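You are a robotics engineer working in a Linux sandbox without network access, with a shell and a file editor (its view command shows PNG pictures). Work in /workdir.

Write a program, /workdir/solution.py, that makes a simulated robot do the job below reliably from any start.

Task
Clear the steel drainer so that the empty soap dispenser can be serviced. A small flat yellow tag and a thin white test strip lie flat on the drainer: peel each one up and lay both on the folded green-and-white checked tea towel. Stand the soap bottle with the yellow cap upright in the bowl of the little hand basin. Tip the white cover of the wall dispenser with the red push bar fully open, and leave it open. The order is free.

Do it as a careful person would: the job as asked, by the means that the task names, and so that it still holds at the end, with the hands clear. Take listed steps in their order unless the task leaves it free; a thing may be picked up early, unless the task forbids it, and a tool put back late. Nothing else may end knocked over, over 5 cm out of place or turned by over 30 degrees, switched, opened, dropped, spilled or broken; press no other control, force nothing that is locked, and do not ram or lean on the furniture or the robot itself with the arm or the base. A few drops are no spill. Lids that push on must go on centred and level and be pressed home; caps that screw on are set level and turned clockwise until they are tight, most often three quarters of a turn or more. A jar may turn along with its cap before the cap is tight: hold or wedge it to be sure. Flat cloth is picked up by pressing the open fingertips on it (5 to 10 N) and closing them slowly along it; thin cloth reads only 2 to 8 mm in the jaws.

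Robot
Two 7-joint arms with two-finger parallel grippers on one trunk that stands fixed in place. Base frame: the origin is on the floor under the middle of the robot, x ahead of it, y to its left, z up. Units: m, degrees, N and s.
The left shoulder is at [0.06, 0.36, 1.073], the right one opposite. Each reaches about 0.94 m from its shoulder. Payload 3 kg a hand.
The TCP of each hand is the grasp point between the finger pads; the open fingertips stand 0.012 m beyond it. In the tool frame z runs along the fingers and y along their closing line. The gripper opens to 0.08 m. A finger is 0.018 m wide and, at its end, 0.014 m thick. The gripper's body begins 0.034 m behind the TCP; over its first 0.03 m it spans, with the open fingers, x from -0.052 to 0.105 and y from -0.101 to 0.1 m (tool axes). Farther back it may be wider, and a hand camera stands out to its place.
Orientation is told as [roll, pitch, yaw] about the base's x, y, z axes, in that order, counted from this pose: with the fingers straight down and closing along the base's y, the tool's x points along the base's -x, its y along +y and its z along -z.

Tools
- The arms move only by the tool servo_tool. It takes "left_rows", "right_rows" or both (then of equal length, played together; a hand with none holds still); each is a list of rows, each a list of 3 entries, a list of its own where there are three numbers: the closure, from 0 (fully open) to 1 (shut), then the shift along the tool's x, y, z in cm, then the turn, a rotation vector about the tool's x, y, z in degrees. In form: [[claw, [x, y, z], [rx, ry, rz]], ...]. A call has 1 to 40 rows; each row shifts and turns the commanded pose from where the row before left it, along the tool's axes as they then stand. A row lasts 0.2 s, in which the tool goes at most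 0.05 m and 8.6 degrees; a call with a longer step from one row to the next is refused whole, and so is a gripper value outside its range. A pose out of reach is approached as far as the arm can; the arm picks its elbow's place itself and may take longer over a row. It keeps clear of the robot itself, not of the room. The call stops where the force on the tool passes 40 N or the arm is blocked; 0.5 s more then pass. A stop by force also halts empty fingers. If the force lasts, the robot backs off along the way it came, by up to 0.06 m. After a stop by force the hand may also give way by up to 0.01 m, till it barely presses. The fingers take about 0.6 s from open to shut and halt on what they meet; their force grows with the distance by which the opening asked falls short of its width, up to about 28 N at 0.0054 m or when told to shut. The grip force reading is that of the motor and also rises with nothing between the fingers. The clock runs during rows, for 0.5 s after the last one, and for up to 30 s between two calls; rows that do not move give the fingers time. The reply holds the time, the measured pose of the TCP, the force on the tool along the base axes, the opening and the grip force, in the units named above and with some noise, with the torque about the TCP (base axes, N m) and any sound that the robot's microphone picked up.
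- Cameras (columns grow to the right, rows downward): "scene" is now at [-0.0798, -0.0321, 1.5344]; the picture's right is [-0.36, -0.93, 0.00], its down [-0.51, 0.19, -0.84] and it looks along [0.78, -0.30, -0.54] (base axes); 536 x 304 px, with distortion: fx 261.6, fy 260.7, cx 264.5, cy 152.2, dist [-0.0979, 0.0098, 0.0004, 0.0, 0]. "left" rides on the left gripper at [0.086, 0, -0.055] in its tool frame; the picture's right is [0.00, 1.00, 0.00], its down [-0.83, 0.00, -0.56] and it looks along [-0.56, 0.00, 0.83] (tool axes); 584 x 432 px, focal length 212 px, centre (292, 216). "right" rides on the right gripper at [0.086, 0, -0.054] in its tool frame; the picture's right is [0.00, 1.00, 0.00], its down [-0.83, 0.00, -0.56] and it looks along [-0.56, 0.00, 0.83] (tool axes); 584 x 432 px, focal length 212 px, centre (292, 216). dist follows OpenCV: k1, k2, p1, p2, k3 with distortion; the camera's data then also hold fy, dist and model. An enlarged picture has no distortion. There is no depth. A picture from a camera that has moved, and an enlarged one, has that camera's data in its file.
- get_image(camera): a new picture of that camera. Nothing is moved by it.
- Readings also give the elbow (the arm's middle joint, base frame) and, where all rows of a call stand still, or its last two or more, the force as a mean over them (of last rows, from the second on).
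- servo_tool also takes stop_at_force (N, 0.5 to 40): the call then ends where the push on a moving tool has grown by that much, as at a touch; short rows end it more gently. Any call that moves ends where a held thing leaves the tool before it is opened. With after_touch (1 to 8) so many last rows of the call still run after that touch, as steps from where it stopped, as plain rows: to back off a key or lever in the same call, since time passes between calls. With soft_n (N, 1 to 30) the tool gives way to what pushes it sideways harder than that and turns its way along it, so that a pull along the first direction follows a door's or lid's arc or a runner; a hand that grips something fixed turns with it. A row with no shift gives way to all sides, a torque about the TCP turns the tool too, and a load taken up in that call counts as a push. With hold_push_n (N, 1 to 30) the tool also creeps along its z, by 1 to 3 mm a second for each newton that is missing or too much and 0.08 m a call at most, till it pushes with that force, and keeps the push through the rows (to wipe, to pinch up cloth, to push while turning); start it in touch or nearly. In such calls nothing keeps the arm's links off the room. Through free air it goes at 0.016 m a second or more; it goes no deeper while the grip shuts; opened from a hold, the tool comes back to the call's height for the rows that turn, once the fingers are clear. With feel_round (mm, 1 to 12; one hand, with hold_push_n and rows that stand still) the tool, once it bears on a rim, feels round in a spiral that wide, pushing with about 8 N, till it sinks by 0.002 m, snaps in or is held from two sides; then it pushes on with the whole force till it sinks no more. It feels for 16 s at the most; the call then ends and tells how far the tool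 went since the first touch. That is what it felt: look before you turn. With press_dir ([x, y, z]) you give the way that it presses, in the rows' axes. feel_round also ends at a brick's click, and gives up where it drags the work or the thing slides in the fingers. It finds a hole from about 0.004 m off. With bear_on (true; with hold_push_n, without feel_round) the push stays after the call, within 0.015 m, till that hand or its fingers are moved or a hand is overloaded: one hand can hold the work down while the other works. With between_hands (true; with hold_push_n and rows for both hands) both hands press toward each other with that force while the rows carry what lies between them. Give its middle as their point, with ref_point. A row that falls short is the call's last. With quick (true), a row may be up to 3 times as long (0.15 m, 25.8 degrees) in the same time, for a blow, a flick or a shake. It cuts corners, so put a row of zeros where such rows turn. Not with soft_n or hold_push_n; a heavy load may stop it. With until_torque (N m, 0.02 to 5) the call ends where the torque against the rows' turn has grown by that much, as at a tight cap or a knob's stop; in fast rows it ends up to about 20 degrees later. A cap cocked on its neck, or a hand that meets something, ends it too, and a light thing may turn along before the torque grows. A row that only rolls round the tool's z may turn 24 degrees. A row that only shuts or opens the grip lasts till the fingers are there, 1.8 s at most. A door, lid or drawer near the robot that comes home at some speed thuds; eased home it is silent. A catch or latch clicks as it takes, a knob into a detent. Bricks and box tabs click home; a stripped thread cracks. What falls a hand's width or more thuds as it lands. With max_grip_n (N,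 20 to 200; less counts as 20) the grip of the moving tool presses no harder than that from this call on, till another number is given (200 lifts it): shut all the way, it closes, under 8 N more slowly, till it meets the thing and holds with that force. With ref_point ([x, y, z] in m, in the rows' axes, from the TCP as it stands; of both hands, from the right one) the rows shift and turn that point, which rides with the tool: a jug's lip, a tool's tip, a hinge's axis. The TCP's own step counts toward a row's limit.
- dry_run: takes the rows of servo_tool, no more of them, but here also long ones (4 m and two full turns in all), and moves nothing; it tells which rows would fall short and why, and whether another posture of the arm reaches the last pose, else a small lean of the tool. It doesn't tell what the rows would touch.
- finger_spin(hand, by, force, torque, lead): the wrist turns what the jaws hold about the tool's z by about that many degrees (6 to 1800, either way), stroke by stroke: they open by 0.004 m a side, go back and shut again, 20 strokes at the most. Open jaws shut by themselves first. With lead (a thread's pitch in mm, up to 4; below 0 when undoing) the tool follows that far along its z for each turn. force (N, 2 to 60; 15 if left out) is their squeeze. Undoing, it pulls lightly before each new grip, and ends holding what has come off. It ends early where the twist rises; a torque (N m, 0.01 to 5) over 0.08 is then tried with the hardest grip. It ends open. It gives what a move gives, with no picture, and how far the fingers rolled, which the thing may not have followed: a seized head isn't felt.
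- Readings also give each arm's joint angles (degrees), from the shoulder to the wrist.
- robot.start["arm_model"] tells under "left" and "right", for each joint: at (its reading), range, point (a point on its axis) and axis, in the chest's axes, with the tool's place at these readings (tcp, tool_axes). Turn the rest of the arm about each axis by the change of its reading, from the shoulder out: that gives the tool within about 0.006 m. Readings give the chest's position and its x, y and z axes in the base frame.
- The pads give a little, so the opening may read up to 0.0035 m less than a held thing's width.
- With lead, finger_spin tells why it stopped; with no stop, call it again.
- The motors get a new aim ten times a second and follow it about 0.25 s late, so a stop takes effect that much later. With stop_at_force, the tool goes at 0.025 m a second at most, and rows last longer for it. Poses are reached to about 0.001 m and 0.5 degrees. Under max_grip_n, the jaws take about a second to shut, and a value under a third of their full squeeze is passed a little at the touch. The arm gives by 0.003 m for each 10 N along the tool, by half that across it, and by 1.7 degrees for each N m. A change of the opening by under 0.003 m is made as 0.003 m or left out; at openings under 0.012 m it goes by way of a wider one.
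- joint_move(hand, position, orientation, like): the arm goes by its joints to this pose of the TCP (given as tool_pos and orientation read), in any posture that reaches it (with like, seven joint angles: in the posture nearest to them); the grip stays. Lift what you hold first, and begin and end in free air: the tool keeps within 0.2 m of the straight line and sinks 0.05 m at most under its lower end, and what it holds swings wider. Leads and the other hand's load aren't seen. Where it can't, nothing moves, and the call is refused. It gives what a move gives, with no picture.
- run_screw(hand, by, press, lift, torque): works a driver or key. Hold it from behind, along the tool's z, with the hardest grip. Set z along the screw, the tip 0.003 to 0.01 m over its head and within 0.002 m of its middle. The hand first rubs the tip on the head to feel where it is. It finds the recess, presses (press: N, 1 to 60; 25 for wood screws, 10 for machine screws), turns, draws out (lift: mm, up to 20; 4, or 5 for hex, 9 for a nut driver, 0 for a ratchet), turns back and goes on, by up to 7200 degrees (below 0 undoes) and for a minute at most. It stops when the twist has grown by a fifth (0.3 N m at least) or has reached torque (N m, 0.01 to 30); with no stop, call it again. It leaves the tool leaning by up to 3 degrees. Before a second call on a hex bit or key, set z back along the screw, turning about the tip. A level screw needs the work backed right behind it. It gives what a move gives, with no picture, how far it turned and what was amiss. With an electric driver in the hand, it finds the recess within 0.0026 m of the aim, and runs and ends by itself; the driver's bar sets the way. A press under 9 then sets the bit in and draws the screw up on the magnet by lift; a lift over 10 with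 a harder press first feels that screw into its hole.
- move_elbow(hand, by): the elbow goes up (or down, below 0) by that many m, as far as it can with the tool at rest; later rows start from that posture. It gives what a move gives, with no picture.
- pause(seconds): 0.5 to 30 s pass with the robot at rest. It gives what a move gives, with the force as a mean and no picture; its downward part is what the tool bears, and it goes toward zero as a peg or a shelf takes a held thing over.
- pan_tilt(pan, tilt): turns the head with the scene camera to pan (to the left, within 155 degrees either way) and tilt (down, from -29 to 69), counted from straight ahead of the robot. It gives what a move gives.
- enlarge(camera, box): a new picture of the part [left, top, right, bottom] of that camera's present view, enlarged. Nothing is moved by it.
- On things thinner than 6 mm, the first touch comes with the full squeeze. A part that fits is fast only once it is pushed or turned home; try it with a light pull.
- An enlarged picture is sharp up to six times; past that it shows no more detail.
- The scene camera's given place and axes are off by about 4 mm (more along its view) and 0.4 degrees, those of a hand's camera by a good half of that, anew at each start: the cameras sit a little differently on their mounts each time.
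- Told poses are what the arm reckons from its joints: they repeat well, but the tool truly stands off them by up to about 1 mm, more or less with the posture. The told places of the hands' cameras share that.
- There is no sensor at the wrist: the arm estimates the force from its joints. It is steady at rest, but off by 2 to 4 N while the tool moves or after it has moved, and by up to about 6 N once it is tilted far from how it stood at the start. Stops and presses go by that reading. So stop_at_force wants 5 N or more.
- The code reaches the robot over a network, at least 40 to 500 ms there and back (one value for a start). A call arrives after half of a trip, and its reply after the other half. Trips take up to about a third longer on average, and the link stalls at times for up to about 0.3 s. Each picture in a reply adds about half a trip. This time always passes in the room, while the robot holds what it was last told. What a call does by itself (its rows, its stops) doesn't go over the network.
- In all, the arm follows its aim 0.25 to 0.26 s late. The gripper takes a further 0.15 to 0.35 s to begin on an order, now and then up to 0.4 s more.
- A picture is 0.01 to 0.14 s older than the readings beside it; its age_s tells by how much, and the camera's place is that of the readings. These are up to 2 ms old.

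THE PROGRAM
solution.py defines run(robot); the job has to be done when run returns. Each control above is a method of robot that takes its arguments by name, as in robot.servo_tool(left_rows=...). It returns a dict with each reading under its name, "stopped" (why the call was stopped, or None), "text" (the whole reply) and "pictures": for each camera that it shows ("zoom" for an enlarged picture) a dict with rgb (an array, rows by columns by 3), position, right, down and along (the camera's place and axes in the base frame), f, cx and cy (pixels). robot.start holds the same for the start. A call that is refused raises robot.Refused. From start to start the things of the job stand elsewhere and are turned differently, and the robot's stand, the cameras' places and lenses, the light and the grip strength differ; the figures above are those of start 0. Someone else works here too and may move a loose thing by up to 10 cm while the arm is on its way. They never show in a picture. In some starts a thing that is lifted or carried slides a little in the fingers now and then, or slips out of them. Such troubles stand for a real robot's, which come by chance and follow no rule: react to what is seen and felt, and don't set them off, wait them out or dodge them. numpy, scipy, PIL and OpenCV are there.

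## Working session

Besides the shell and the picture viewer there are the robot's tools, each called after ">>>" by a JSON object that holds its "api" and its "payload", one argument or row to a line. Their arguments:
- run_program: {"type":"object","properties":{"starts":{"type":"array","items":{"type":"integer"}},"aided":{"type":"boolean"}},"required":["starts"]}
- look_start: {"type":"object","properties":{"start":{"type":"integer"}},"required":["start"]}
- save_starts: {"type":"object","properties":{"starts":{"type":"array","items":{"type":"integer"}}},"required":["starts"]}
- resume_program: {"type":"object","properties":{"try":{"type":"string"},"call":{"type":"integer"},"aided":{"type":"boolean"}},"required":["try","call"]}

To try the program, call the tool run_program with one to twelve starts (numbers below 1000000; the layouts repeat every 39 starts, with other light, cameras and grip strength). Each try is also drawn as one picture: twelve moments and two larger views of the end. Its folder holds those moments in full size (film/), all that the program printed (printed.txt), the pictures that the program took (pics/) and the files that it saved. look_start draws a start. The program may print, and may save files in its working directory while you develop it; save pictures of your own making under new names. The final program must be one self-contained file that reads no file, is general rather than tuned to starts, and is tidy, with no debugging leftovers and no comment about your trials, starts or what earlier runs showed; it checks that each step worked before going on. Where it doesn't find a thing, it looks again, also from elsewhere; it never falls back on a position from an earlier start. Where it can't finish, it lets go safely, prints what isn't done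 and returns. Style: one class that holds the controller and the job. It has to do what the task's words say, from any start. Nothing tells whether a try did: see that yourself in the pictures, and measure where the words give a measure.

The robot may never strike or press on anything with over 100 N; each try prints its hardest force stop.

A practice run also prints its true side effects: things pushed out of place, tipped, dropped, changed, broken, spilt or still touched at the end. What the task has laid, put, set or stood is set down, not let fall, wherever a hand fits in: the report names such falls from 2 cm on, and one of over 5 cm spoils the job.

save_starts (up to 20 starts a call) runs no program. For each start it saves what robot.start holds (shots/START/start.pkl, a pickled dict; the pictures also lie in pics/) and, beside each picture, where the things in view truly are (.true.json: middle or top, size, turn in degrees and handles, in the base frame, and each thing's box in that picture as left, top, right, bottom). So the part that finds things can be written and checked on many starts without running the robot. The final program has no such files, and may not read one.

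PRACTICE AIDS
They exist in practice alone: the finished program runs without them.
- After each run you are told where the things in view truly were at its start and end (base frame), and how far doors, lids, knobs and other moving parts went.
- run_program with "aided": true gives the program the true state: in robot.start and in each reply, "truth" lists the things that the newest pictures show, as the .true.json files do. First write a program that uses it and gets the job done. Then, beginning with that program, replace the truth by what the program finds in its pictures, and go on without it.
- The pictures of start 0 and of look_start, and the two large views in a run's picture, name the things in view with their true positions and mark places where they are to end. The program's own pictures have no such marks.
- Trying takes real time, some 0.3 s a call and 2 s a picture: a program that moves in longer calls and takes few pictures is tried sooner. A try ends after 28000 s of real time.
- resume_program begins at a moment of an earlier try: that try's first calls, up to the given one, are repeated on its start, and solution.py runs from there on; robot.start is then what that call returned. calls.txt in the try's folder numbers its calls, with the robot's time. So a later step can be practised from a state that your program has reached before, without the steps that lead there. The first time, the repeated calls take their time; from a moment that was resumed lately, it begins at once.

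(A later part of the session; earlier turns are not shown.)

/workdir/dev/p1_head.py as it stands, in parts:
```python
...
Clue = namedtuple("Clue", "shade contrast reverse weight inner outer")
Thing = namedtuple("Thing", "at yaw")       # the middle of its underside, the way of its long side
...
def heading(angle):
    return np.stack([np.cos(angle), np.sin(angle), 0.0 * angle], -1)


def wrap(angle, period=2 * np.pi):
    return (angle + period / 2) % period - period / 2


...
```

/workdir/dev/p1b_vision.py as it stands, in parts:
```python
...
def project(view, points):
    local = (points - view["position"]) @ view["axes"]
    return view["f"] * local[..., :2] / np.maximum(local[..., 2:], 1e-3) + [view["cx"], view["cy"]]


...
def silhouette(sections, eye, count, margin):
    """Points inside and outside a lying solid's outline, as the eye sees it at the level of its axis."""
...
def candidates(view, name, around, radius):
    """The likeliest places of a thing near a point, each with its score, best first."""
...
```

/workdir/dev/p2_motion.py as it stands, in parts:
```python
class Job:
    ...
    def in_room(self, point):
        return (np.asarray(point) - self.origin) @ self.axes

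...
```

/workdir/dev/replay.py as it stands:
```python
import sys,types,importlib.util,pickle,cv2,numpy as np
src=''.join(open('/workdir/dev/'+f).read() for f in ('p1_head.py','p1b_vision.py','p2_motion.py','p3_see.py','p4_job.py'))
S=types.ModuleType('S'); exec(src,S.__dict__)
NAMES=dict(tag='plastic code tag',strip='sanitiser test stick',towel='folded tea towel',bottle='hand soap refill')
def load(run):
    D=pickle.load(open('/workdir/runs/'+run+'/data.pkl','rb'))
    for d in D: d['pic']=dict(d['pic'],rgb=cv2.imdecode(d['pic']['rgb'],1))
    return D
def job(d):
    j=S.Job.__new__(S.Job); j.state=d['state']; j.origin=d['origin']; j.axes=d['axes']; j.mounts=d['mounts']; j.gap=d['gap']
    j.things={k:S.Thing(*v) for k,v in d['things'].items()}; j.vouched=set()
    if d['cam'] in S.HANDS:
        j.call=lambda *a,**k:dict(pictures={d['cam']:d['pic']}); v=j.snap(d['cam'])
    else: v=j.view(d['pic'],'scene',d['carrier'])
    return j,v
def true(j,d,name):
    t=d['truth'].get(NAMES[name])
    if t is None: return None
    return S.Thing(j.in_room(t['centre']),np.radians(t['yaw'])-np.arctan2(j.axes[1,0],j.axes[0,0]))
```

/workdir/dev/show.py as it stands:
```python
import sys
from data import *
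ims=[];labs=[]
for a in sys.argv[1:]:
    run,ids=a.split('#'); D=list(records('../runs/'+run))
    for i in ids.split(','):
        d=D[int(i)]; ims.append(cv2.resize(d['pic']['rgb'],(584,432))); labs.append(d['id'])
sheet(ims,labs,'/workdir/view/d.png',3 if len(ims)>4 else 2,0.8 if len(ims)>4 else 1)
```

>>> {"api": "run_program", "payload": {
  "starts": [2037,101,205,309,413,517],
  "aided": true
}}

```text
start 2037: the program ran to its end; ended at 604 s after 421 calls; force stops 0; side effects: none; picture: runs/045_start2037/film.png
truly, at the start (base frame, m): plastic code tag middle [0.533, 0.31, 0.913], turned 153.0 degrees; folded tea towel middle [0.629, 0.779, 0.92], turned -139.0 degrees; sanitiser test stick middle [0.397, 0.373, 0.914], turned 116.0 degrees; hand soap refill middle [0.534, 0.578, 0.984], turned 22.0 degrees; hand soap dispenser cover middle [0.879, 0.092, 1.306], turned to 0.0 degrees (shut 0.0, open 85.0); upper linen drawer middle [0.623, -0.59, 1.074], slid to 0.0 (shut 0.0, open 0.336); hand sanitiser push bar middle [0.841, -0.086, 1.18], slid to -0.0 (shut 0.0, open 0.012); hand sanitiser dispenser cover middle [0.879, -0.086, 1.306], turned to 0.0 degrees (shut 0.0, open 85.0)
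truly, at the end (base frame, m): plastic code tag middle [0.533, 0.31, 0.913], turned 153.0 degrees; folded tea towel middle [0.618, 0.78, 0.92], turned -137.0 degrees; sanitiser test stick middle [0.397, 0.373, 0.914], turned 116.0 degrees; hand soap refill middle [0.765, -0.01, 0.852], turned -14.0 degrees; hand soap dispenser cover middle [0.879, 0.092, 1.306], turned to 0.0 degrees (shut 0.0, open 85.0); upper linen drawer middle [0.623, -0.59, 1.074], slid to 0.0 (shut 0.0, open 0.336)
truly, parts that move: hand soap dispenser cover turns from 0 (shut) to 85 (open) degrees: 0 at the start, 0 to 0 on the way, 0 at the end; upper linen drawer slides from 0 (shut) to 336 (open) mm: 0 at the start, 0 to 0 on the way, 0 at the end; hand sanitiser push bar slides from 0 (shut) to 12 (open) mm: -0 at the start, -0 to -0 on the way, -0 at the end; hand sanitiser dispenser cover turns from 0 (shut) to 85 (open) degrees: 0 at the start, 0 to 0 on the way, 0 at the end; hand soap push bar slides from 0 (shut) to 12 (open) mm: -0 at the start, -0 to -0 on the way, -0 at the end; right door of the right wall cupboard slides from 0 (shut) to 380 (open) mm: 0 at the start, 0 to 0 on the way, 0 at the end
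Trouble: the bottle is not in the fingers.
Trouble: the fingers met something over the fallen bottle.
Trouble: the fingers met something over the fallen bottle.
Trouble: the fingers met something over the fallen bottle.
Trouble: the fingers met something over the fallen bottle.
Trouble: the fingers met something over the fallen bottle.
The job is done.
room err [-6.2 -3. ] yaw -0.10 -> [0.5 0.8]  | ['toppled', 'righted tilt 0', 'toppled', 'false fallen bottle 0.64 #57', 'false fallen bottle 0.65 #96', 'righted tilt 0']

start 101: the program ran to its end; ended at 203 s after 116 calls; force stops 0; side effects: none; picture: runs/045_start101/film.png
truly, at the start (base frame, m): plastic code tag middle [0.464, 0.268, 0.913], turned -173.0 degrees; folded tea towel middle [0.76, 0.596, 0.92], turned 9.0 degrees; sanitiser test stick middle [0.547, 0.307, 0.914], turned -98.0 degrees; hand soap refill middle [0.619, 0.203, 0.984], turned -2.0 degrees; hand soap dispenser cover middle [0.879, -0.008, 1.306], turned to 0.0 degrees (shut 0.0, open 85.0); hand sanitiser push bar middle [0.841, -0.186, 1.18], slid to -0.0 (shut 0.0, open 0.012); hand sanitiser dispenser cover middle [0.879, -0.186, 1.306], turned to 0.0 degrees (shut 0.0, open 85.0); upper linen drawer middle [0.623, -0.69, 1.074], slid to 0.0 (shut 0.0, open 0.336)
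truly, at the end (base frame, m): plastic code tag middle [0.464, 0.268, 0.913], turned -173.0 degrees; folded tea towel middle [0.76, 0.596, 0.92], turned 9.0 degrees; sanitiser test stick middle [0.547, 0.307, 0.914], turned -98.0 degrees; hand soap refill middle [0.763, -0.113, 0.852], turned -40.0 degrees; hand soap dispenser cover middle [0.879, -0.008, 1.306], turned to 0.0 degrees (shut 0.0, open 85.0); upper linen drawer middle [0.623, -0.69, 1.074], slid to 0.0 (shut 0.0, open 0.336)
truly, parts that move: hand soap dispenser cover turns from 0 (shut) to 85 (open) degrees: 0 at the start, 0 to 0 on the way, 0 at the end; hand sanitiser push bar slides from 0 (shut) to 12 (open) mm: -0 at the start, -0 to -0 on the way, -0 at the end; hand sanitiser dispenser cover turns from 0 (shut) to 85 (open) degrees: 0 at the start, 0 to 0 on the way, 0 at the end; upper linen drawer slides from 0 (shut) to 336 (open) mm: 0 at the start, 0 to 0 on the way, 0 at the end; hand soap push bar slides from 0 (shut) to 12 (open) mm: -0 at the start, -0 to -0 on the way, -0 at the end; towel dispenser cover turns from 0 (shut) to 54 (open) degrees: 0 at the start, 0 to 0 on the way, 0 at the end
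The job is done.
room err [11.3  9.2] yaw 0.32 -> [-2.   0.6]  | ['toppled', 'righted tilt 0']

start 205: the program ran to its end; ended at 267 s after 181 calls; force stops 0; side effects: none; picture: runs/045_start205/film.png
truly, at the start (base frame, m): plastic code tag middle [0.321, -0.002, 0.913], turned -65.0 degrees; folded tea towel middle [0.514, 0.377, 0.92], turned 124.0 degrees; sanitiser test stick middle [0.402, 0.056, 0.914], turned -108.0 degrees; hand soap refill middle [0.649, 0.022, 0.984], turned -7.0 degrees; hand basin top [0.768, -0.387, 0.78], turned -90.0 degrees; hand soap dispenser cover middle [0.879, -0.308, 1.306], turned to 0.0 degrees (shut 0.0, open 85.0); right door of the right wall cupboard middle [0.574, 0.203, 1.834], slid to 0.0 (shut 0.0, open 0.38)
truly, at the end (base frame, m): plastic code tag middle [0.321, -0.002, 0.913], turned -65.0 degrees; folded tea towel middle [0.514, 0.377, 0.92], turned 124.0 degrees; sanitiser test stick middle [0.402, 0.056, 0.914], turned -108.0 degrees; hand soap refill middle [0.767, -0.414, 0.852], turned -39.0 degrees; hand soap dispenser cover middle [0.879, -0.308, 1.306], turned to 0.0 degrees (shut 0.0, open 85.0)
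truly, parts that move: hand soap dispenser cover turns from 0 (shut) to 85 (open) degrees: 0 at the start, 0 to 0 on the way, 0 at the end; right door of the right wall cupboard slides from 0 (shut) to 380 (open) mm: 0 at the start, 0 to 0 on the way, 0 at the end; towel dispenser cover turns from 0 (shut) to 54 (open) degrees: 0 at the start, 0 to 0 on the way, 0 at the end; hand sanitiser dispenser cover turns from 0 (shut) to 85 (open) degrees: 0 at the start, 0 to 0 on the way, 0 at the end; hand soap push bar slides from 0 (shut) to 12 (open) mm: -0 at the start, -0 to -0 on the way, -0 at the end; hand sanitiser push bar slides from 0 (shut) to 12 (open) mm: -0 at the start, -0 to -0 on the way, -0 at the end
Trouble: the bottle is not in the fingers.
Trouble: neither arm can take the fallen bottle.
The job is done.
room err [0.3 2.7] yaw 0.60 -> [ 0.8 -0.2]  | ['toppled', 'righted tilt 0']

start 309: the program ran to its end; ended at 406 s after 370 calls; force stops 0; side effects: soap unit refill tipped; picture: runs/045_start309/film.png
truly, at the start (base frame, m): plastic code tag middle [0.6, 0.313, 0.913], turned -21.0 degrees; folded tea towel middle [0.662, 0.48, 0.92], turned -49.0 degrees; sanitiser test stick middle [0.389, 0.479, 0.914], turned -77.0 degrees; hand soap refill middle [0.591, 0.216, 0.984], turned 123.0 degrees; hand soap dispenser cover middle [0.879, -0.008, 1.306], turned to 0.0 degrees (shut 0.0, open 85.0); hand sanitiser push bar middle [0.841, -0.186, 1.18], slid to -0.0 (shut 0.0, open 0.012); hand sanitiser dispenser cover middle [0.879, -0.186, 1.306], turned to 0.0 degrees (shut 0.0, open 85.0); upper linen drawer middle [0.623, -0.69, 1.074], slid to 0.0 (shut 0.0, open 0.336)
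truly, at the end (base frame, m): plastic code tag middle [0.6, 0.313, 0.913], turned -21.0 degrees; folded tea towel middle [0.662, 0.48, 0.92], turned -49.0 degrees; sanitiser test stick middle [0.389, 0.479, 0.914], turned -77.0 degrees; hand soap refill middle [0.676, 0.272, 0.938], turned 123.0 degrees; hand basin top [0.768, -0.087, 0.78], turned -90.0 degrees; hand soap dispenser cover middle [0.879, -0.008, 1.306], turned to 0.0 degrees (shut 0.0, open 85.0); upper linen drawer middle [0.623, -0.69, 1.074], slid to 0.0 (shut 0.0, open 0.336)
truly, parts that move: hand soap dispenser cover turns from 0 (shut) to 85 (open) degrees: 0 at the start, 0 to 0 on the way, 0 at the end; hand sanitiser push bar slides from 0 (shut) to 12 (open) mm: -0 at the start, -0 to -0 on the way, -0 at the end; hand sanitiser dispenser cover turns from 0 (shut) to 85 (open) degrees: 0 at the start, 0 to 0 on the way, 0 at the end; upper linen drawer slides from 0 (shut) to 336 (open) mm: 0 at the start, 0 to 0 on the way, 0 at the end; hand soap push bar slides from 0 (shut) to 12 (open) mm: -0 at the start, -0 to -0 on the way, -0 at the end; right door of the right wall cupboard slides from 0 (shut) to 380 (open) mm: 0 at the start, 0 to 0 on the way, 0 at the end
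Trouble: the hand does not see the bottle where it was.
Trouble: neither arm can take the fallen bottle.
Trouble: neither arm can take the fallen bottle.
Trouble: neither arm can take the fallen bottle.
Trouble: neither arm can take the fallen bottle.
Trouble: neither arm can take the fallen bottle.
Trouble: neither arm can take the fallen bottle.
Trouble: neither arm can take the fallen bottle.
Trouble: neither arm can take the fallen bottle.
Trouble: the hand does not see the bottle where it was.
Trouble: neither arm can take the fallen bottle.
Trouble: the hand does not see the bottle where it was.
Trouble: neither arm can take the fallen bottle.
Not done: stand the soap bottle in the basin.
room err [ 5.  -0.9] yaw -0.13 -> [-0.2 -0.5]  | ['toppled', 'search bottle', 'false bottle 0.92 #16', 'false fallen bottle 0.62 #24', 'false fallen bottle 0.61 #27', 'false fallen bottle 0.60 #34', 'false fallen bottle 0.61 #47', 'false fallen bottle 0.61 #54', 'false fallen bottle 0.61 #64', 'false fallen bottle 0.60 #74', 'false fallen bottle 0.60 #75', 'false fallen bottle 0.61 #84', 'false fallen bottle 0.60 #86', 'false fallen bottle 0.62 #94', 'search bottle', 'false bottle 0.94 #108', 'false fallen bottle 0.62 #116', 'false fallen bottle 0.62 #118', 'search bottle', 'false bottle 0.92 #130', 'false fallen bottle 0.60 #138']

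start 413: the program ran to its end; ended at 171 s after 114 calls; force stops 0; side effects: none; picture: runs/045_start413/film.png
truly, at the start (base frame, m): plastic code tag middle [0.464, 0.268, 0.913], turned -173.0 degrees; folded tea towel middle [0.76, 0.596, 0.92], turned 9.0 degrees; sanitiser test stick middle [0.547, 0.307, 0.914], turned -98.0 degrees; hand soap refill middle [0.619, 0.203, 0.984], turned -2.0 degrees; hand soap dispenser cover middle [0.879, -0.008, 1.306], turned to 0.0 degrees (shut 0.0, open 85.0); hand sanitiser push bar middle [0.841, -0.186, 1.18], slid to -0.0 (shut 0.0, open 0.012); hand sanitiser dispenser cover middle [0.879, -0.186, 1.306], turned to 0.0 degrees (shut 0.0, open 85.0); upper linen drawer middle [0.623, -0.69, 1.074], slid to 0.0 (shut 0.0, open 0.336)
truly, at the end (base frame, m): plastic code tag middle [0.464, 0.268, 0.913], turned -173.0 degrees; folded tea towel middle [0.76, 0.596, 0.92], turned 9.0 degrees; sanitiser test stick middle [0.547, 0.307, 0.914], turned -98.0 degrees; hand soap refill middle [0.761, -0.113, 0.852], turned -39.0 degrees; hand soap dispenser cover middle [0.879, -0.008, 1.306], turned to 0.0 degrees (shut 0.0, open 85.0); upper linen drawer middle [0.623, -0.69, 1.074], slid to 0.0 (shut 0.0, open 0.336)
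truly, parts that move: hand soap dispenser cover turns from 0 (shut) to 85 (open) degrees: 0 at the start, 0 to 0 on the way, 0 at the end; hand sanitiser push bar slides from 0 (shut) to 12 (open) mm: -0 at the start, -0 to -0 on the way, -0 at the end; hand sanitiser dispenser cover turns from 0 (shut) to 85 (open) degrees: 0 at the start, 0 to 0 on the way, 0 at the end; upper linen drawer slides from 0 (shut) to 336 (open) mm: 0 at the start, 0 to 0 on the way, 0 at the end; hand soap push bar slides from 0 (shut) to 12 (open) mm: -0 at the start, -0 to -0 on the way, -0 at the end
The job is done.
room err [-2.6  2.8] yaw 0.06 -> [-2.2  0.3]  | ['toppled', 'righted tilt 0']

start 517: the program ran to its end; ended at 185 s after 118 calls; force stops 0; side effects: none; picture: runs/045_start517/film.png
truly, at the start (base frame, m): plastic code tag middle [0.321, -0.002, 0.913], turned -65.0 degrees; folded tea towel middle [0.514, 0.377, 0.92], turned 124.0 degrees; sanitiser test stick middle [0.402, 0.056, 0.914], turned -108.0 degrees; hand soap refill middle [0.649, 0.022, 0.984], turned -7.0 degrees; hand soap dispenser cover middle [0.879, -0.308, 1.306], turned to 0.0 degrees (shut 0.0, open 85.0)
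truly, at the end (base frame, m): plastic code tag middle [0.321, -0.002, 0.913], turned -65.0 degrees; folded tea towel middle [0.514, 0.377, 0.92], turned 124.0 degrees; sanitiser test stick middle [0.402, 0.056, 0.914], turned -108.0 degrees; hand soap refill middle [0.766, -0.414, 0.852], turned -45.0 degrees; hand soap dispenser cover middle [0.879, -0.308, 1.306], turned to 0.0 degrees (shut 0.0, open 85.0)
truly, parts that move: hand soap dispenser cover turns from 0 (shut) to 85 (open) degrees: 0 at the start, 0 to 0 on the way, 0 at the end; hand sanitiser dispenser cover turns from 0 (shut) to 85 (open) degrees: 0 at the start, 0 to 0 on the way, 0 at the end; hand soap push bar slides from 0 (shut) to 12 (open) mm: -0 at the start, -0 to -0 on the way, -0 at the end; hand sanitiser push bar slides from 0 (shut) to 12 (open) mm: -0 at the start, -0 to -0 on the way, -0 at the end
The job is done.
room err [-0.6  0.5] yaw -0.19 -> [-0.3 -0.9]  | ['toppled', 'righted tilt 0']
```

```bash
cd /workdir; grep -h "see #.*fallen\|PLAN\|TROUBLE\|TOUCH\|FLAG" runs/045_start2037/log.txt | grep -v NONE | cut -c1-130 | sed -n 1,42p; grep -B2 "TROUBLE the fingers met" runs/045_start2037/log.txt | cut -c1-150 | head -8; echo; grep -h "see #.*fallen" runs/045_start309/log.txt | grep -v NONE| cut -c1-130 | head -3; echo;  grep -h "see #.*fallen\|PLAN\|TROUBLE\|TOUCH\|FLAG" runs/045_start205/log.txt | grep -v NONE | cut -c1-130 | head -30
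```

```text
PLAN left cost 1.64 room 0.060 play 36 0.0s
PLAN left cost 0.00 room 0.089 play 49 0.2s
FLAG toppled
    see #13 zoom fallen bottle 0.71 [-0.37   0.392  0.912] 293 err [-3  0  0] 1 all [0.71, 0.54, 0.53]
    see #14 zoom fallen bottle 0.70 [-0.369  0.393  0.912] 290 err [-2  1  0] -2 all [0.7, 0.58, 0.54]
    see #15 zoom fallen bottle 0.71 [-0.369  0.393  0.912] 293 err [-2  1  0] 1 all [0.71, 0.56, 0.54]
PLAN left cost 0.00 room 0.037 play 47 0.1s
    see #17 left fallen bottle 0.99 [-0.365  0.394  0.912] 292 err [2 1 0] -1 all [0.99, 0.58, 0.57]
    see #18 left fallen bottle 0.97 [-0.364  0.394  0.912] 290 err [3 1 0] -2 all [0.97, 0.58, 0.57]
TROUBLE the bottle is not in the fingers
    see #26 zoom fallen bottle 0.66 [-0.372  0.411  0.912] 286 err [1 0 0] -3 all [0.66, 0.61, 0.57]
    see #27 zoom fallen bottle 0.70 [-0.373  0.41   0.912] 287 err [-1 -1  0] -1 all [0.7, 0.61, 0.58]
PLAN left cost 0.17 room 0.049 play 47 0.1s
    see #30 left fallen bottle 1.00 [-0.371  0.41   0.912] 288 err [ 1 -1  0] -0 all [1.0, 0.57, 0.53]
    see #31 left fallen bottle 1.00 [-0.372  0.41   0.912] 287 err [ 1 -1  0] -1 all [1.0, 0.56, 0.55]
TOUCH 0.002144714365186484
FLAG righted tilt 0
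PLAN left cost 0.00 room 0.089 play 50 0.2s
FLAG toppled
    see #44 zoom fallen bottle 0.63 [-0.416  0.599  0.912] 106 err [0 0 0] 2 all [0.63, 0.63, 0.63]
    see #45 zoom fallen bottle 0.67 [-0.416  0.598  0.912] 103 err [-1  0  0] 0 all [0.67, 0.64, 0.62]
PLAN left cost 0.00 room 0.037 play 34 0.1s
    see #48 left fallen bottle 0.94 [-0.415  0.597  0.912] 104 err [ 1 -2  0] 1 all [0.94, 0.68, 0.58]
    see #49 left fallen bottle 0.97 [-0.415  0.597  0.912] 104 err [ 1 -1  0] 1 all [0.97, 0.65, 0.64]
TROUBLE the fingers met something over the fallen bottle
    see #57 zoom fallen bottle 0.64 [-0.434  0.572  0.912] 150 err [-19 -26   0] 47 all [0.64, 0.63, 0.61]
FLAG false fallen bottle 0.64 #57
    see #58 zoom fallen bottle 0.66 [-0.415  0.599  0.912] 103 err [0 1 0] 0 all [0.66, 0.64, 0.63]
    see #59 zoom fallen bottle 0.65 [-0.416  0.599  0.912] 103 err [-1  0  0] 0 all [0.65, 0.64, 0.64]
PLAN left cost 0.35 room 0.053 play 24 0.1s
    see #61 left fallen bottle 0.95 [-0.415  0.598  0.912] 106 err [0 0 0] 2 all [0.95, 0.64, 0.61]
    see #62 left fallen bottle 0.87 [-0.416  0.597  0.912] 103 err [-1 -1  0] 0 all [0.87, 0.61, 0.6]
TROUBLE the fingers met something over the fallen bottle
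    see #70 zoom fallen bottle 0.64 [-0.416  0.599  0.912] 106 err [0 0 0] 2 all [0.64, 0.63, 0.55]
    see #71 zoom fallen bottle 0.64 [-0.414  0.6    0.912] 108 err [1 1 0] 5 all [0.64, 0.64, 0.6]
PLAN left cost 1.00 room 0.037 play 36 0.1s
    see #74 left fallen bottle 0.93 [-0.414  0.597  0.912] 104 err [ 1 -2  0] 1 all [0.93, 0.62, 0.61]
    see #75 left fallen bottle 0.97 [-0.416  0.601  0.912] 104 err [0 2 0] 1 all [0.97, 0.66, 0.62]
TROUBLE the fingers met something over the fallen bottle
    see #83 zoom fallen bottle 0.63 [-0.414  0.6    0.912] 107 err [1 1 0] 4 all [0.63, 0.63, 0.61]
    see #84 zoom fallen bottle 0.67 [-0.416  0.598  0.912] 103 err [-1  0  0] 0 all [0.67, 0.64, 0.61]
    see #86 zoom fallen bottle 0.68 [-0.413  0.601  0.912] 107 err [2 2 0] 4 all [0.68, 0.65, 0.63]
  t243.1 servo l [-0.4318  0.6647  0.9605] q [-14, 45, -53, 88, 60, 106, 28] F [1.9 0.2 0.7] g 0.06 0.0 clr -0.050
  t245.2 servo l [-0.4321  0.6658  0.9432] q [-15, 46, -52, 89, 60, 104, 27] F [1.5 1.2 2.2] g 0.06 0.1 clr -0.050 stopped in row 5 (left hand): the f
TROUBLE the fingers met something over the fallen bottle
--
  t295.4 servo l [-0.4316  0.6637  0.9601] q [-9, 31, -46, 101, 41, 78, 34] F [1.8 0.6 1.1] g 0.06 0.0 clr -0.032
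  t297.5 servo l [-0.4316  0.664   0.9435] q [-10, 32, -44, 101, 42, 78, 32] F [1.1 1.  1.4] g 0.06 0.1 clr -0.048 stopped in row 5 (left hand): the f
TROUBLE the fingers met something over the fallen bottle
--

    see #24 zoom fallen bottle 0.62 [-0.312  0.248  0.912] 212 err [-50 -32   0] -1 all [0.62, 0.46, 0.42]
    see #27 zoom fallen bottle 0.61 [-0.31   0.25   0.912] 211 err [-49 -30   0] -2 all [0.61, 0.49, 0.49]
    see #34 zoom fallen bottle 0.60 [-0.311  0.249  0.912] 212 err [-49 -31   0] -1 all [0.6, 0.41, 0.41]

PLAN right cost 1.64 room 0.060 play 52 0.0s
PLAN left cost 0.00 room 0.088 play 40 0.2s
FLAG toppled
    see #13 zoom fallen bottle 0.74 [-0.261  0.431  0.912] 78 err [-3 -2  0] -1 all [0.74, 0.56, 0.55]
    see #14 zoom fallen bottle 0.83 [-0.259  0.431  0.912] 80 err [-1 -2  0] 1 all [0.83, 0.62, 0.55]
PLAN left cost 0.17 room 0.022 play 16 0.0s
    see #15 left fallen bottle 0.98 [-0.258  0.434  0.912] 78 err [1 1 0] -1 all [0.98, 0.57, 0.57]
    see #16 left fallen bottle 0.82 [-0.258  0.433  0.912] 80 err [0 0 0] 1 all [0.82, 0.58, 0.56]
TROUBLE the bottle is not in the fingers
    see #24 zoom fallen bottle 0.77 [-0.256  0.431  0.912] 83 err [2 1 0] 2 all [0.77, 0.58, 0.53]
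    see #25 zoom fallen bottle 0.81 [-0.256  0.431  0.912] 83 err [2 1 0] 2 all [0.81, 0.6, 0.58]
PLAN None 0.0s
TROUBLE neither arm can take the fallen bottle
    see #33 zoom fallen bottle 0.77 [-0.256  0.431  0.912] 83 err [2 1 0] 2 all [0.77, 0.58, 0.53]
    see #34 zoom fallen bottle 0.81 [-0.257  0.431  0.912] 83 err [1 1 0] 2 all [0.81, 0.61, 0.59]
PLAN left cost 1.17 room 0.022 play 6 0.0s
    see #35 left fallen bottle 0.93 [-0.254  0.431  0.912] 82 err [3 1 0] 1 all [0.93, 0.59, 0.58]
    see #36 left fallen bottle 0.83 [-0.256  0.43   0.912] 82 err [2 0 0] 1 all [0.83, 0.57, 0.55]
TOUCH 0.0012079875413726349
FLAG righted tilt 0
PLAN right cost 0.30 room 0.017 play 48 9.4s
TOUCH 0.0005795186786083928
```

```bash
cd /workdir; for r in 045_start2037 045_start205; do grep -B4 "TROUBLE the bottle is not" runs/$r/log.txt | cut -c1-200 | head -5; done; cd dev; python show.py 045_start2037#18,49,44 045_start309#24,16 045_start205#16
```

```text
  t90.1 servo l [-0.3395  0.3284  0.9387] q [-4, 21, 11, 113, -44, 77, -40] F [-0.9  1.6  1.8] g 0.0597 0.1 clr -0.050
  t91.6 servo l [-0.3396  0.3283  0.9386] q [-4, 21, 11, 113, -44, 77, -40] F [-1.1  1.5  1.9] g 0.027 41.1 clr -0.050
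  t92.6 servo l [-0.3396  0.3283  0.9387] q [-4, 21, 11, 113, -44, 77, -40] F [-1.2  1.4  1.9] g 0.027 40.7 clr -0.050
  t98.3 servo l [-0.3648  0.3982  1.0408] q [-21, -1, 5, 125, 8, 56, -90] F [-0.4 -0.1  0.2] g 0.0 31.9 clr 0.006 stopped in row 26 (left hand): the held thing left the tool; the commanded pose is now
TROUBLE the bottle is not in the fingers
  t97.3 servo l [-0.2463  0.5025  0.9385] q [-142, -43, 134, 97, 81, 92, 46] F [ 0.9 -0.3  0.7] g 0.06 0.0 clr -0.052
  t99.0 servo l [-0.2463  0.5025  0.9387] q [-142, -43, 134, 98, 81, 92, 46] F [ 0.1 -0.1  0.6] g 0.0268 34.2 clr -0.052
  t99.9 servo l [-0.2463  0.5025  0.9387] q [-142, -43, 134, 98, 81, 92, 46] F [ 0.1 -0.2  0.5] g 0.0268 34.6 clr -0.052
  t102.3 servo l [-0.2491  0.4887  0.9794] q [-129, -37, 125, 100, 68, 81, 55] F [ 1.8 -1.2 -1.1] g 0.0 23.5 clr -0.030 stopped in row 9 (left hand): the held thing left the tool; the commanded pose i
TROUBLE the bottle is not in the fingers
```

View /workdir/view/d.png

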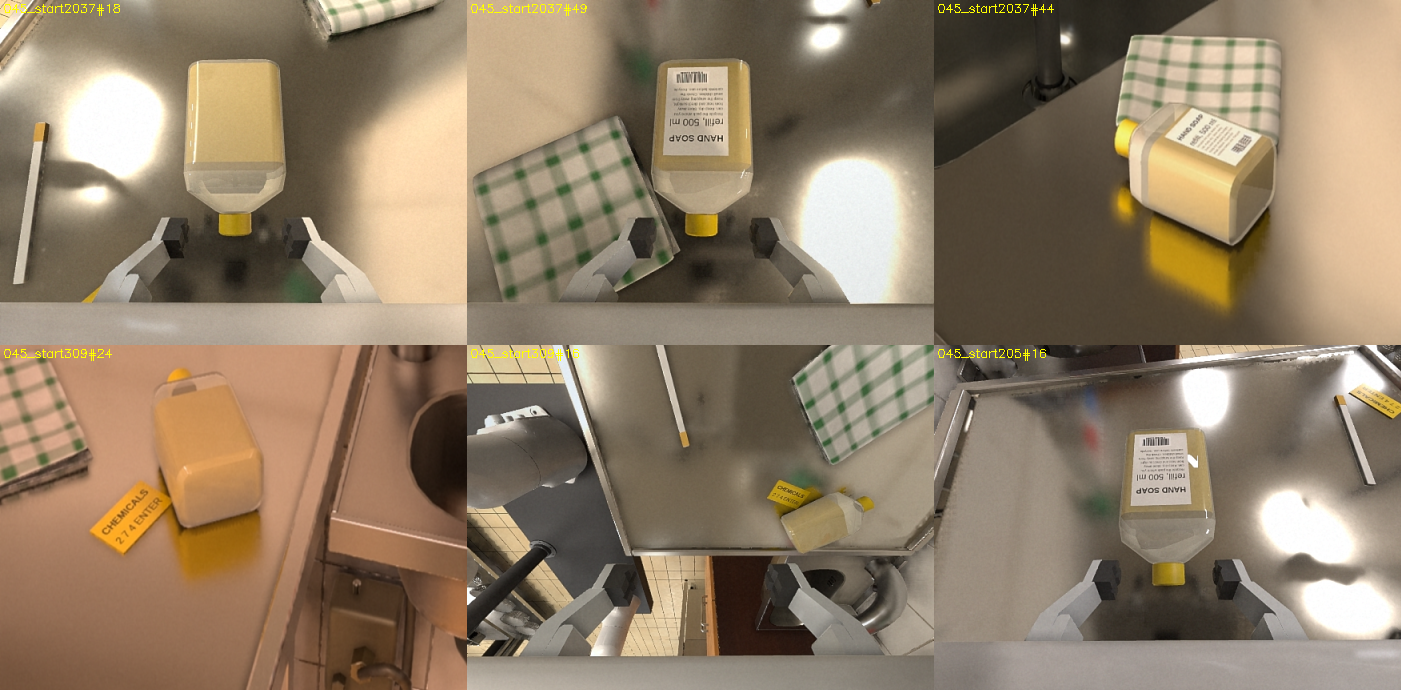

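```bash
cd /workdir/dev; cat > t_fall.py <<'E'
import sys,glob,os
from replay import *
from multiprocessing import Pool
F=S.FALLEN
def collect(pats):
    out=[]
    for run in sorted(r for p in pats for r in glob.glob('/workdir/runs/'+p)):
        D=load(os.path.basename(run)); seen=set()
        for i,d in enumerate(D):
            t=d['truth'].get(NAMES['bottle'])
            if not t or t['tilt']<60 or NAMES['bottle'] not in d['seen'] or 'carrier' not in d: continue
            j,v=job(d); c=j.in_room(t['centre']); a=d['pushed']
            yaw=np.radians(t['yaw'])-np.arctan2(j.axes[1,0],j.axes[0,0]); yaw=a+S.wrap(yaw+np.pi/2-a,np.pi)
            T=S.Thing(np.append(c[:2],S.DRAINER_Z),yaw)
            ends=S.project(v,np.array([c+s*0.07*S.heading(yaw) for s in(-1,1)]))
            if not((ends>0).all() and (ends<v['rgb'].shape[1::-1]).all()): continue
            key=(d['cam'],tuple(np.round(v['position']/0.03)),round(v['f']/300),tuple(np.round(c/0.03)))
            if key in seen: continue
            seen.add(key); out.append((os.path.basename(run)[4:]+'#%d'%i,d['cam'],v,T,c[2]))
    return out
def one(x):
    n,cam,v,T,z=x
    c=S.candidates(v,F,T.at+[0.01,-0.012,0],0.11)
    ok=lambda t:np.linalg.norm(t.at-T.at)<0.014 and abs(S.wrap(t.yaw-T.yaw))<0.25
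    return max([s for s,t in c if ok(t)],default=0),max([s for s,t in c if not ok(t)],default=0)
def evaluate(X,label,verbose=False):
    with Pool(os.cpu_count()) as p: R=np.array(p.map(one,X))
    for cam in('zoom','hand'):
        m=np.array([(x[1]=='zoom')==(cam=='zoom') for x in X]); r=R[m]
        print(label,cam,len(r),'true',np.percentile(r[:,0],[0,10,25,50]).round(2),'false',np.percentile(r[:,1],[50,90,100]).round(2),'lost',(r[:,0]<r[:,1]).sum())
    if verbose: print([(x[0],x[1][0],*r.round(2)) for x,r in zip(X,R) if r[0]<r[1]+0.05])
    return R
def variant(capw=0.4,capn=1,shade='white',contrast=0.1,parts=6,both=False,rev=1,capc=0.35):
    base=variant.base
    def clues(name,margin,eye):
        if name!=F: return base(name,margin,eye)
        cap,body=S.silhouette(S.CAP,eye,12,margin),S.silhouette(S.BODY,eye,48,margin)
        sp=lambda x,n:list(zip(*(np.split(side,n) for side in x)))
        sh=[('white',0.1),('yellow',contrast)] if both else [(shade,contrast)]
        return [S.Clue('yellow',capc,0,capw/capn,*p) for p in sp(cap,capn)]+[S.Clue(s,c,rev if s=='yellow' else 1,(1-capw)/parts/len(sh),*p) for p in sp(body,parts) for s,c in sh]
    S.clues=clues
variant.base=S.clues
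if __name__=='__main__':
    X=collect(['045*'])
    for kw in [dict(),dict(shade='yellow',contrast=0.08),dict(shade='yellow',contrast=0.08,parts=12),dict(both=True,contrast=0.08),dict(both=True,contrast=0.08,parts=12,capw=0.25),dict(both=True,contrast=0.05,parts=8,capw=0.3,capc=0.2),dict(parts=12,contrast=0.15)]:
        variant(**kw); evaluate(X,str(kw))
E
nproc; timeout 560 python t_fall.py
```

```text
2Traceback (most recent call last):
  File "/workdir/dev/t_fall.py", line 46, in <module>
    variant(**kw); evaluate(X,str(kw))
                   ~~~~~~~~^^^^^^^^^^^
  File "/workdir/dev/t_fall.py", line 27, in evaluate
    with Pool(os.cpu_count()) as p: R=np.array(p.map(one,X))
                                               ~~~~~^^^^^^^
    return self._map_async(func, iterable, mapstar, chunksize).get()
           ~~~~~~~~~~~~~~~~~~~~~~~~~~~~~~~~~~~~~~~~~~~~~~~~~~~~~~~^^
    raise self._value
    put(task)
    ~~~^^^^^^
    self._send_bytes(_ForkingPickler.dumps(obj))
                     ~~~~~~~~~~~~~~~~~~~~~^^^^^
    cls(buf, protocol).dump(obj)
    ~~~~~~~~~~~~~~~~~~~~~~~^^^^^
_pickle.PicklingError: Can't pickle <class 'S.Thing'>: import of module 'S' failed
```

```bash
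cd /workdir/dev; sed -i "s/^F=S.FALLEN/F=S.FALLEN; sys.modules['S']=S; cv2.setNumThreads(0)/" t_fall.py; timeout 560 python t_fall.py
```

```text
{} zoom 26 true [0.   0.23 0.64 0.7 ] false [0.61 0.65 0.67] lost 7
{} hand 21 true [0.61 0.71 0.83 0.94] false [0.58 0.65 0.74] lost 0
{'shade': 'yellow', 'contrast': 0.08} zoom 26 true [0.   0.19 0.58 0.67] false [0.56 0.67 0.7 ] lost 7
{'shade': 'yellow', 'contrast': 0.08} hand 21 true [0.53 0.62 0.75 0.81] false [0.49 0.54 0.56] lost 1
{'shade': 'yellow', 'contrast': 0.08, 'parts': 12} zoom 26 true [0.   0.48 0.61 0.65] false [0.57 0.68 0.72] lost 6
{'shade': 'yellow', 'contrast': 0.08, 'parts': 12} hand 21 true [0.56 0.65 0.74 0.81] false [0.5  0.56 0.66] lost 0
{'both': True, 'contrast': 0.08} zoom 26 true [0.   0.36 0.6  0.66] false [0.54 0.63 0.66] lost 6
{'both': True, 'contrast': 0.08} hand 21 true [0.56 0.61 0.75 0.81] false [0.51 0.55 0.57] lost 0
{'both': True, 'contrast': 0.08, 'parts': 12, 'capw': 0.25} zoom 26 true [0.47 0.5  0.62 0.65] false [0.54 0.69 0.73] lost 5
{'both': True, 'contrast': 0.08, 'parts': 12, 'capw': 0.25} hand 21 true [0.53 0.6  0.75 0.8 ] false [0.5  0.61 0.62] lost 0
{'both': True, 'contrast': 0.05, 'parts': 8, 'capw': 0.3, 'capc': 0.2} zoom 26 true [0.   0.49 0.6  0.66] false [0.6  0.73 0.75] lost 5
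{'both': True, 'contrast': 0.05, 'parts': 8, 'capw': 0.3, 'capc': 0.2} hand 21 true [0.54 0.65 0.77 0.81] false [0.53 0.56 0.65] lost 0
{'parts': 12, 'contrast': 0.15} zoom 26 true [0.   0.43 0.66 0.71] false [0.59 0.63 0.64] lost 5
{'parts': 12, 'contrast': 0.15} hand 21 true [0.58 0.74 0.78 0.91] false [0.56 0.6  0.7 ] lost 0
```

```bash
cd /workdir/dev; ls -la; cat build.sh; wc -l p*.py; ls /workdir/runs | tail -5
```

```text
total 468
drwxr-xr-x 3 agent agent  4096 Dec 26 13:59 .
drwxr-xr-x 9 agent agent  4096 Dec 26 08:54 ..
-rw-r--r-- 1 agent agent  2878 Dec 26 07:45 aided.py
-rw-r--r-- 1 agent agent  1668 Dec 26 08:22 barshape.py
-rwxr-xr-x 1 agent agent   304 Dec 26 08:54 build.sh
-rw-r--r-- 1 agent agent   323 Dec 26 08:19 cache.py
-rw-r--r-- 1 agent agent  1600 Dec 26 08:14 calib.py
-rw-r--r-- 1 agent agent   831 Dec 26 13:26 carry_test.tpl
-rw-r--r-- 1 agent agent  1931 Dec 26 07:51 data.py
-rw-r--r-- 1 agent agent  1830 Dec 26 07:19 devtools.py
-rw-r--r-- 1 agent agent   400 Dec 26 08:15 draw.py
-rw-r--r-- 1 agent agent  1298 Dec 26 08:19 evalhand.py
-rw-r--r-- 1 agent agent  1007 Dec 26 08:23 evalroom.py
-rw-r--r-- 1 agent agent  2151 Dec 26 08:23 evalroom2.py
-rw-r--r-- 1 agent agent  1733 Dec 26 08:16 evalscene.py
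-rw-r--r-- 1 agent agent  2078 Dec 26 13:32 exp.py
-rw-r--r-- 1 agent agent  1835 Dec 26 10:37 far.py
-rw-r--r-- 1 agent agent 69919 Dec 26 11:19 final_v1.txt
-rw-r--r-- 1 agent agent 70304 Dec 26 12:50 final_v2.txt
-rw-r--r-- 1 agent agent  2974 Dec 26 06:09 geo.py
-rw-r--r-- 1 agent agent  3311 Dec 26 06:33 kin.py
-rw-r--r-- 1 agent agent   901 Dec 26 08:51 legs.py
-rw-r--r-- 1 agent agent  2764 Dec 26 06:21 lib0.py
-rw-r--r-- 1 agent agent  6210 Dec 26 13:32 logged.py
-rw-r--r-- 1 agent agent   619 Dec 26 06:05 m.py
-rw-r--r-- 1 agent agent  1700 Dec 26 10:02 mkexp.py
-rw-r--r-- 1 agent agent   419 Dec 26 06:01 mont.py
-rw-r--r-- 1 agent agent  1710 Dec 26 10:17 movecheck.py
-rw-r--r-- 1 agent agent 46726 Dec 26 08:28 old_aided_solution.py
-rw-r--r-- 1 agent agent   433 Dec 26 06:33 ov.py
-rw-r--r-- 1 agent agent 10937 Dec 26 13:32 p1_head.py
-rw-r--r-- 1 agent agent 11793 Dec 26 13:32 p1b_vision.py
-rw-r--r-- 1 agent agent 16817 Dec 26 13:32 p2_motion.py
-rw-r--r-- 1 agent agent 13137 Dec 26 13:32 p3_see.py
-rw-r--r-- 1 agent agent  1496 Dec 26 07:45 p3a_cam.py
-rw-r--r-- 1 agent agent 21829 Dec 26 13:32 p4_job.py
-rw-r--r-- 1 agent agent    39 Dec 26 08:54 p5_run.py
-rw-r--r-- 1 agent agent  2675 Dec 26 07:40 plancheck.py
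-rw-r--r-- 1 agent agent  1008 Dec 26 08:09 rect.py
-rw-r--r-- 1 agent agent  1081 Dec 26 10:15 replay.py
-rw-r--r-- 1 agent agent  1369 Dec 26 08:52 restcheck.py
-rw-r--r-- 1 agent agent  1446 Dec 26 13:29 shape.py
-rw-r--r-- 1 agent agent   334 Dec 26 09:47 show.py
-rw-r--r-- 1 agent agent  1665 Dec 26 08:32 sing.py
-rw-r--r-- 1 agent agent   643 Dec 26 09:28 slips.py
-rw-r--r-- 1 agent agent   169 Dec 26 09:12 sub.py
-rw-r--r-- 1 agent agent   697 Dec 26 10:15 t1.py
-rw-r--r-- 1 agent agent   641 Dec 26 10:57 t2.py
-rw-r--r-- 1 agent agent  1125 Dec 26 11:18 t3.py
-rw-r--r-- 1 agent agent  2842 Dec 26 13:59 t_fall.py
-rw-r--r-- 1 agent agent   727 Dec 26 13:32 t_fall0.py
-rw-r--r-- 1 agent agent   731 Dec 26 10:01 taggrip.py
-rw-r--r-- 1 agent agent   963 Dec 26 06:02 truth.py
drwxr-xr-x 2 agent agent  4096 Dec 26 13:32 v2
-rw-r--r-- 1 agent agent  1045 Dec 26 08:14 vis.py
#!/bin/bash
cd /workdir/dev
if [ "$1" = final ]; then cat p1_head.py p1b_vision.py p2_motion.py p3_see.py p4_job.py p5_run.py > ../solution.py
else cat p1_head.py p1b_vision.py p2_motion.py p3_see.py p4_job.py logged.py $1 > ../solution.py; fi
python -m py_compile ../solution.py && wc -l ../solution.py
  223 p1_head.py
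  219 p1b_vision.py
  316 p2_motion.py
  246 p3_see.py
   25 p3a_cam.py
  406 p4_job.py
    4 p5_run.py
   47 plancheck.py
 1486 total
045_start2037
045_start205
045_start309
045_start413
045_start517
```

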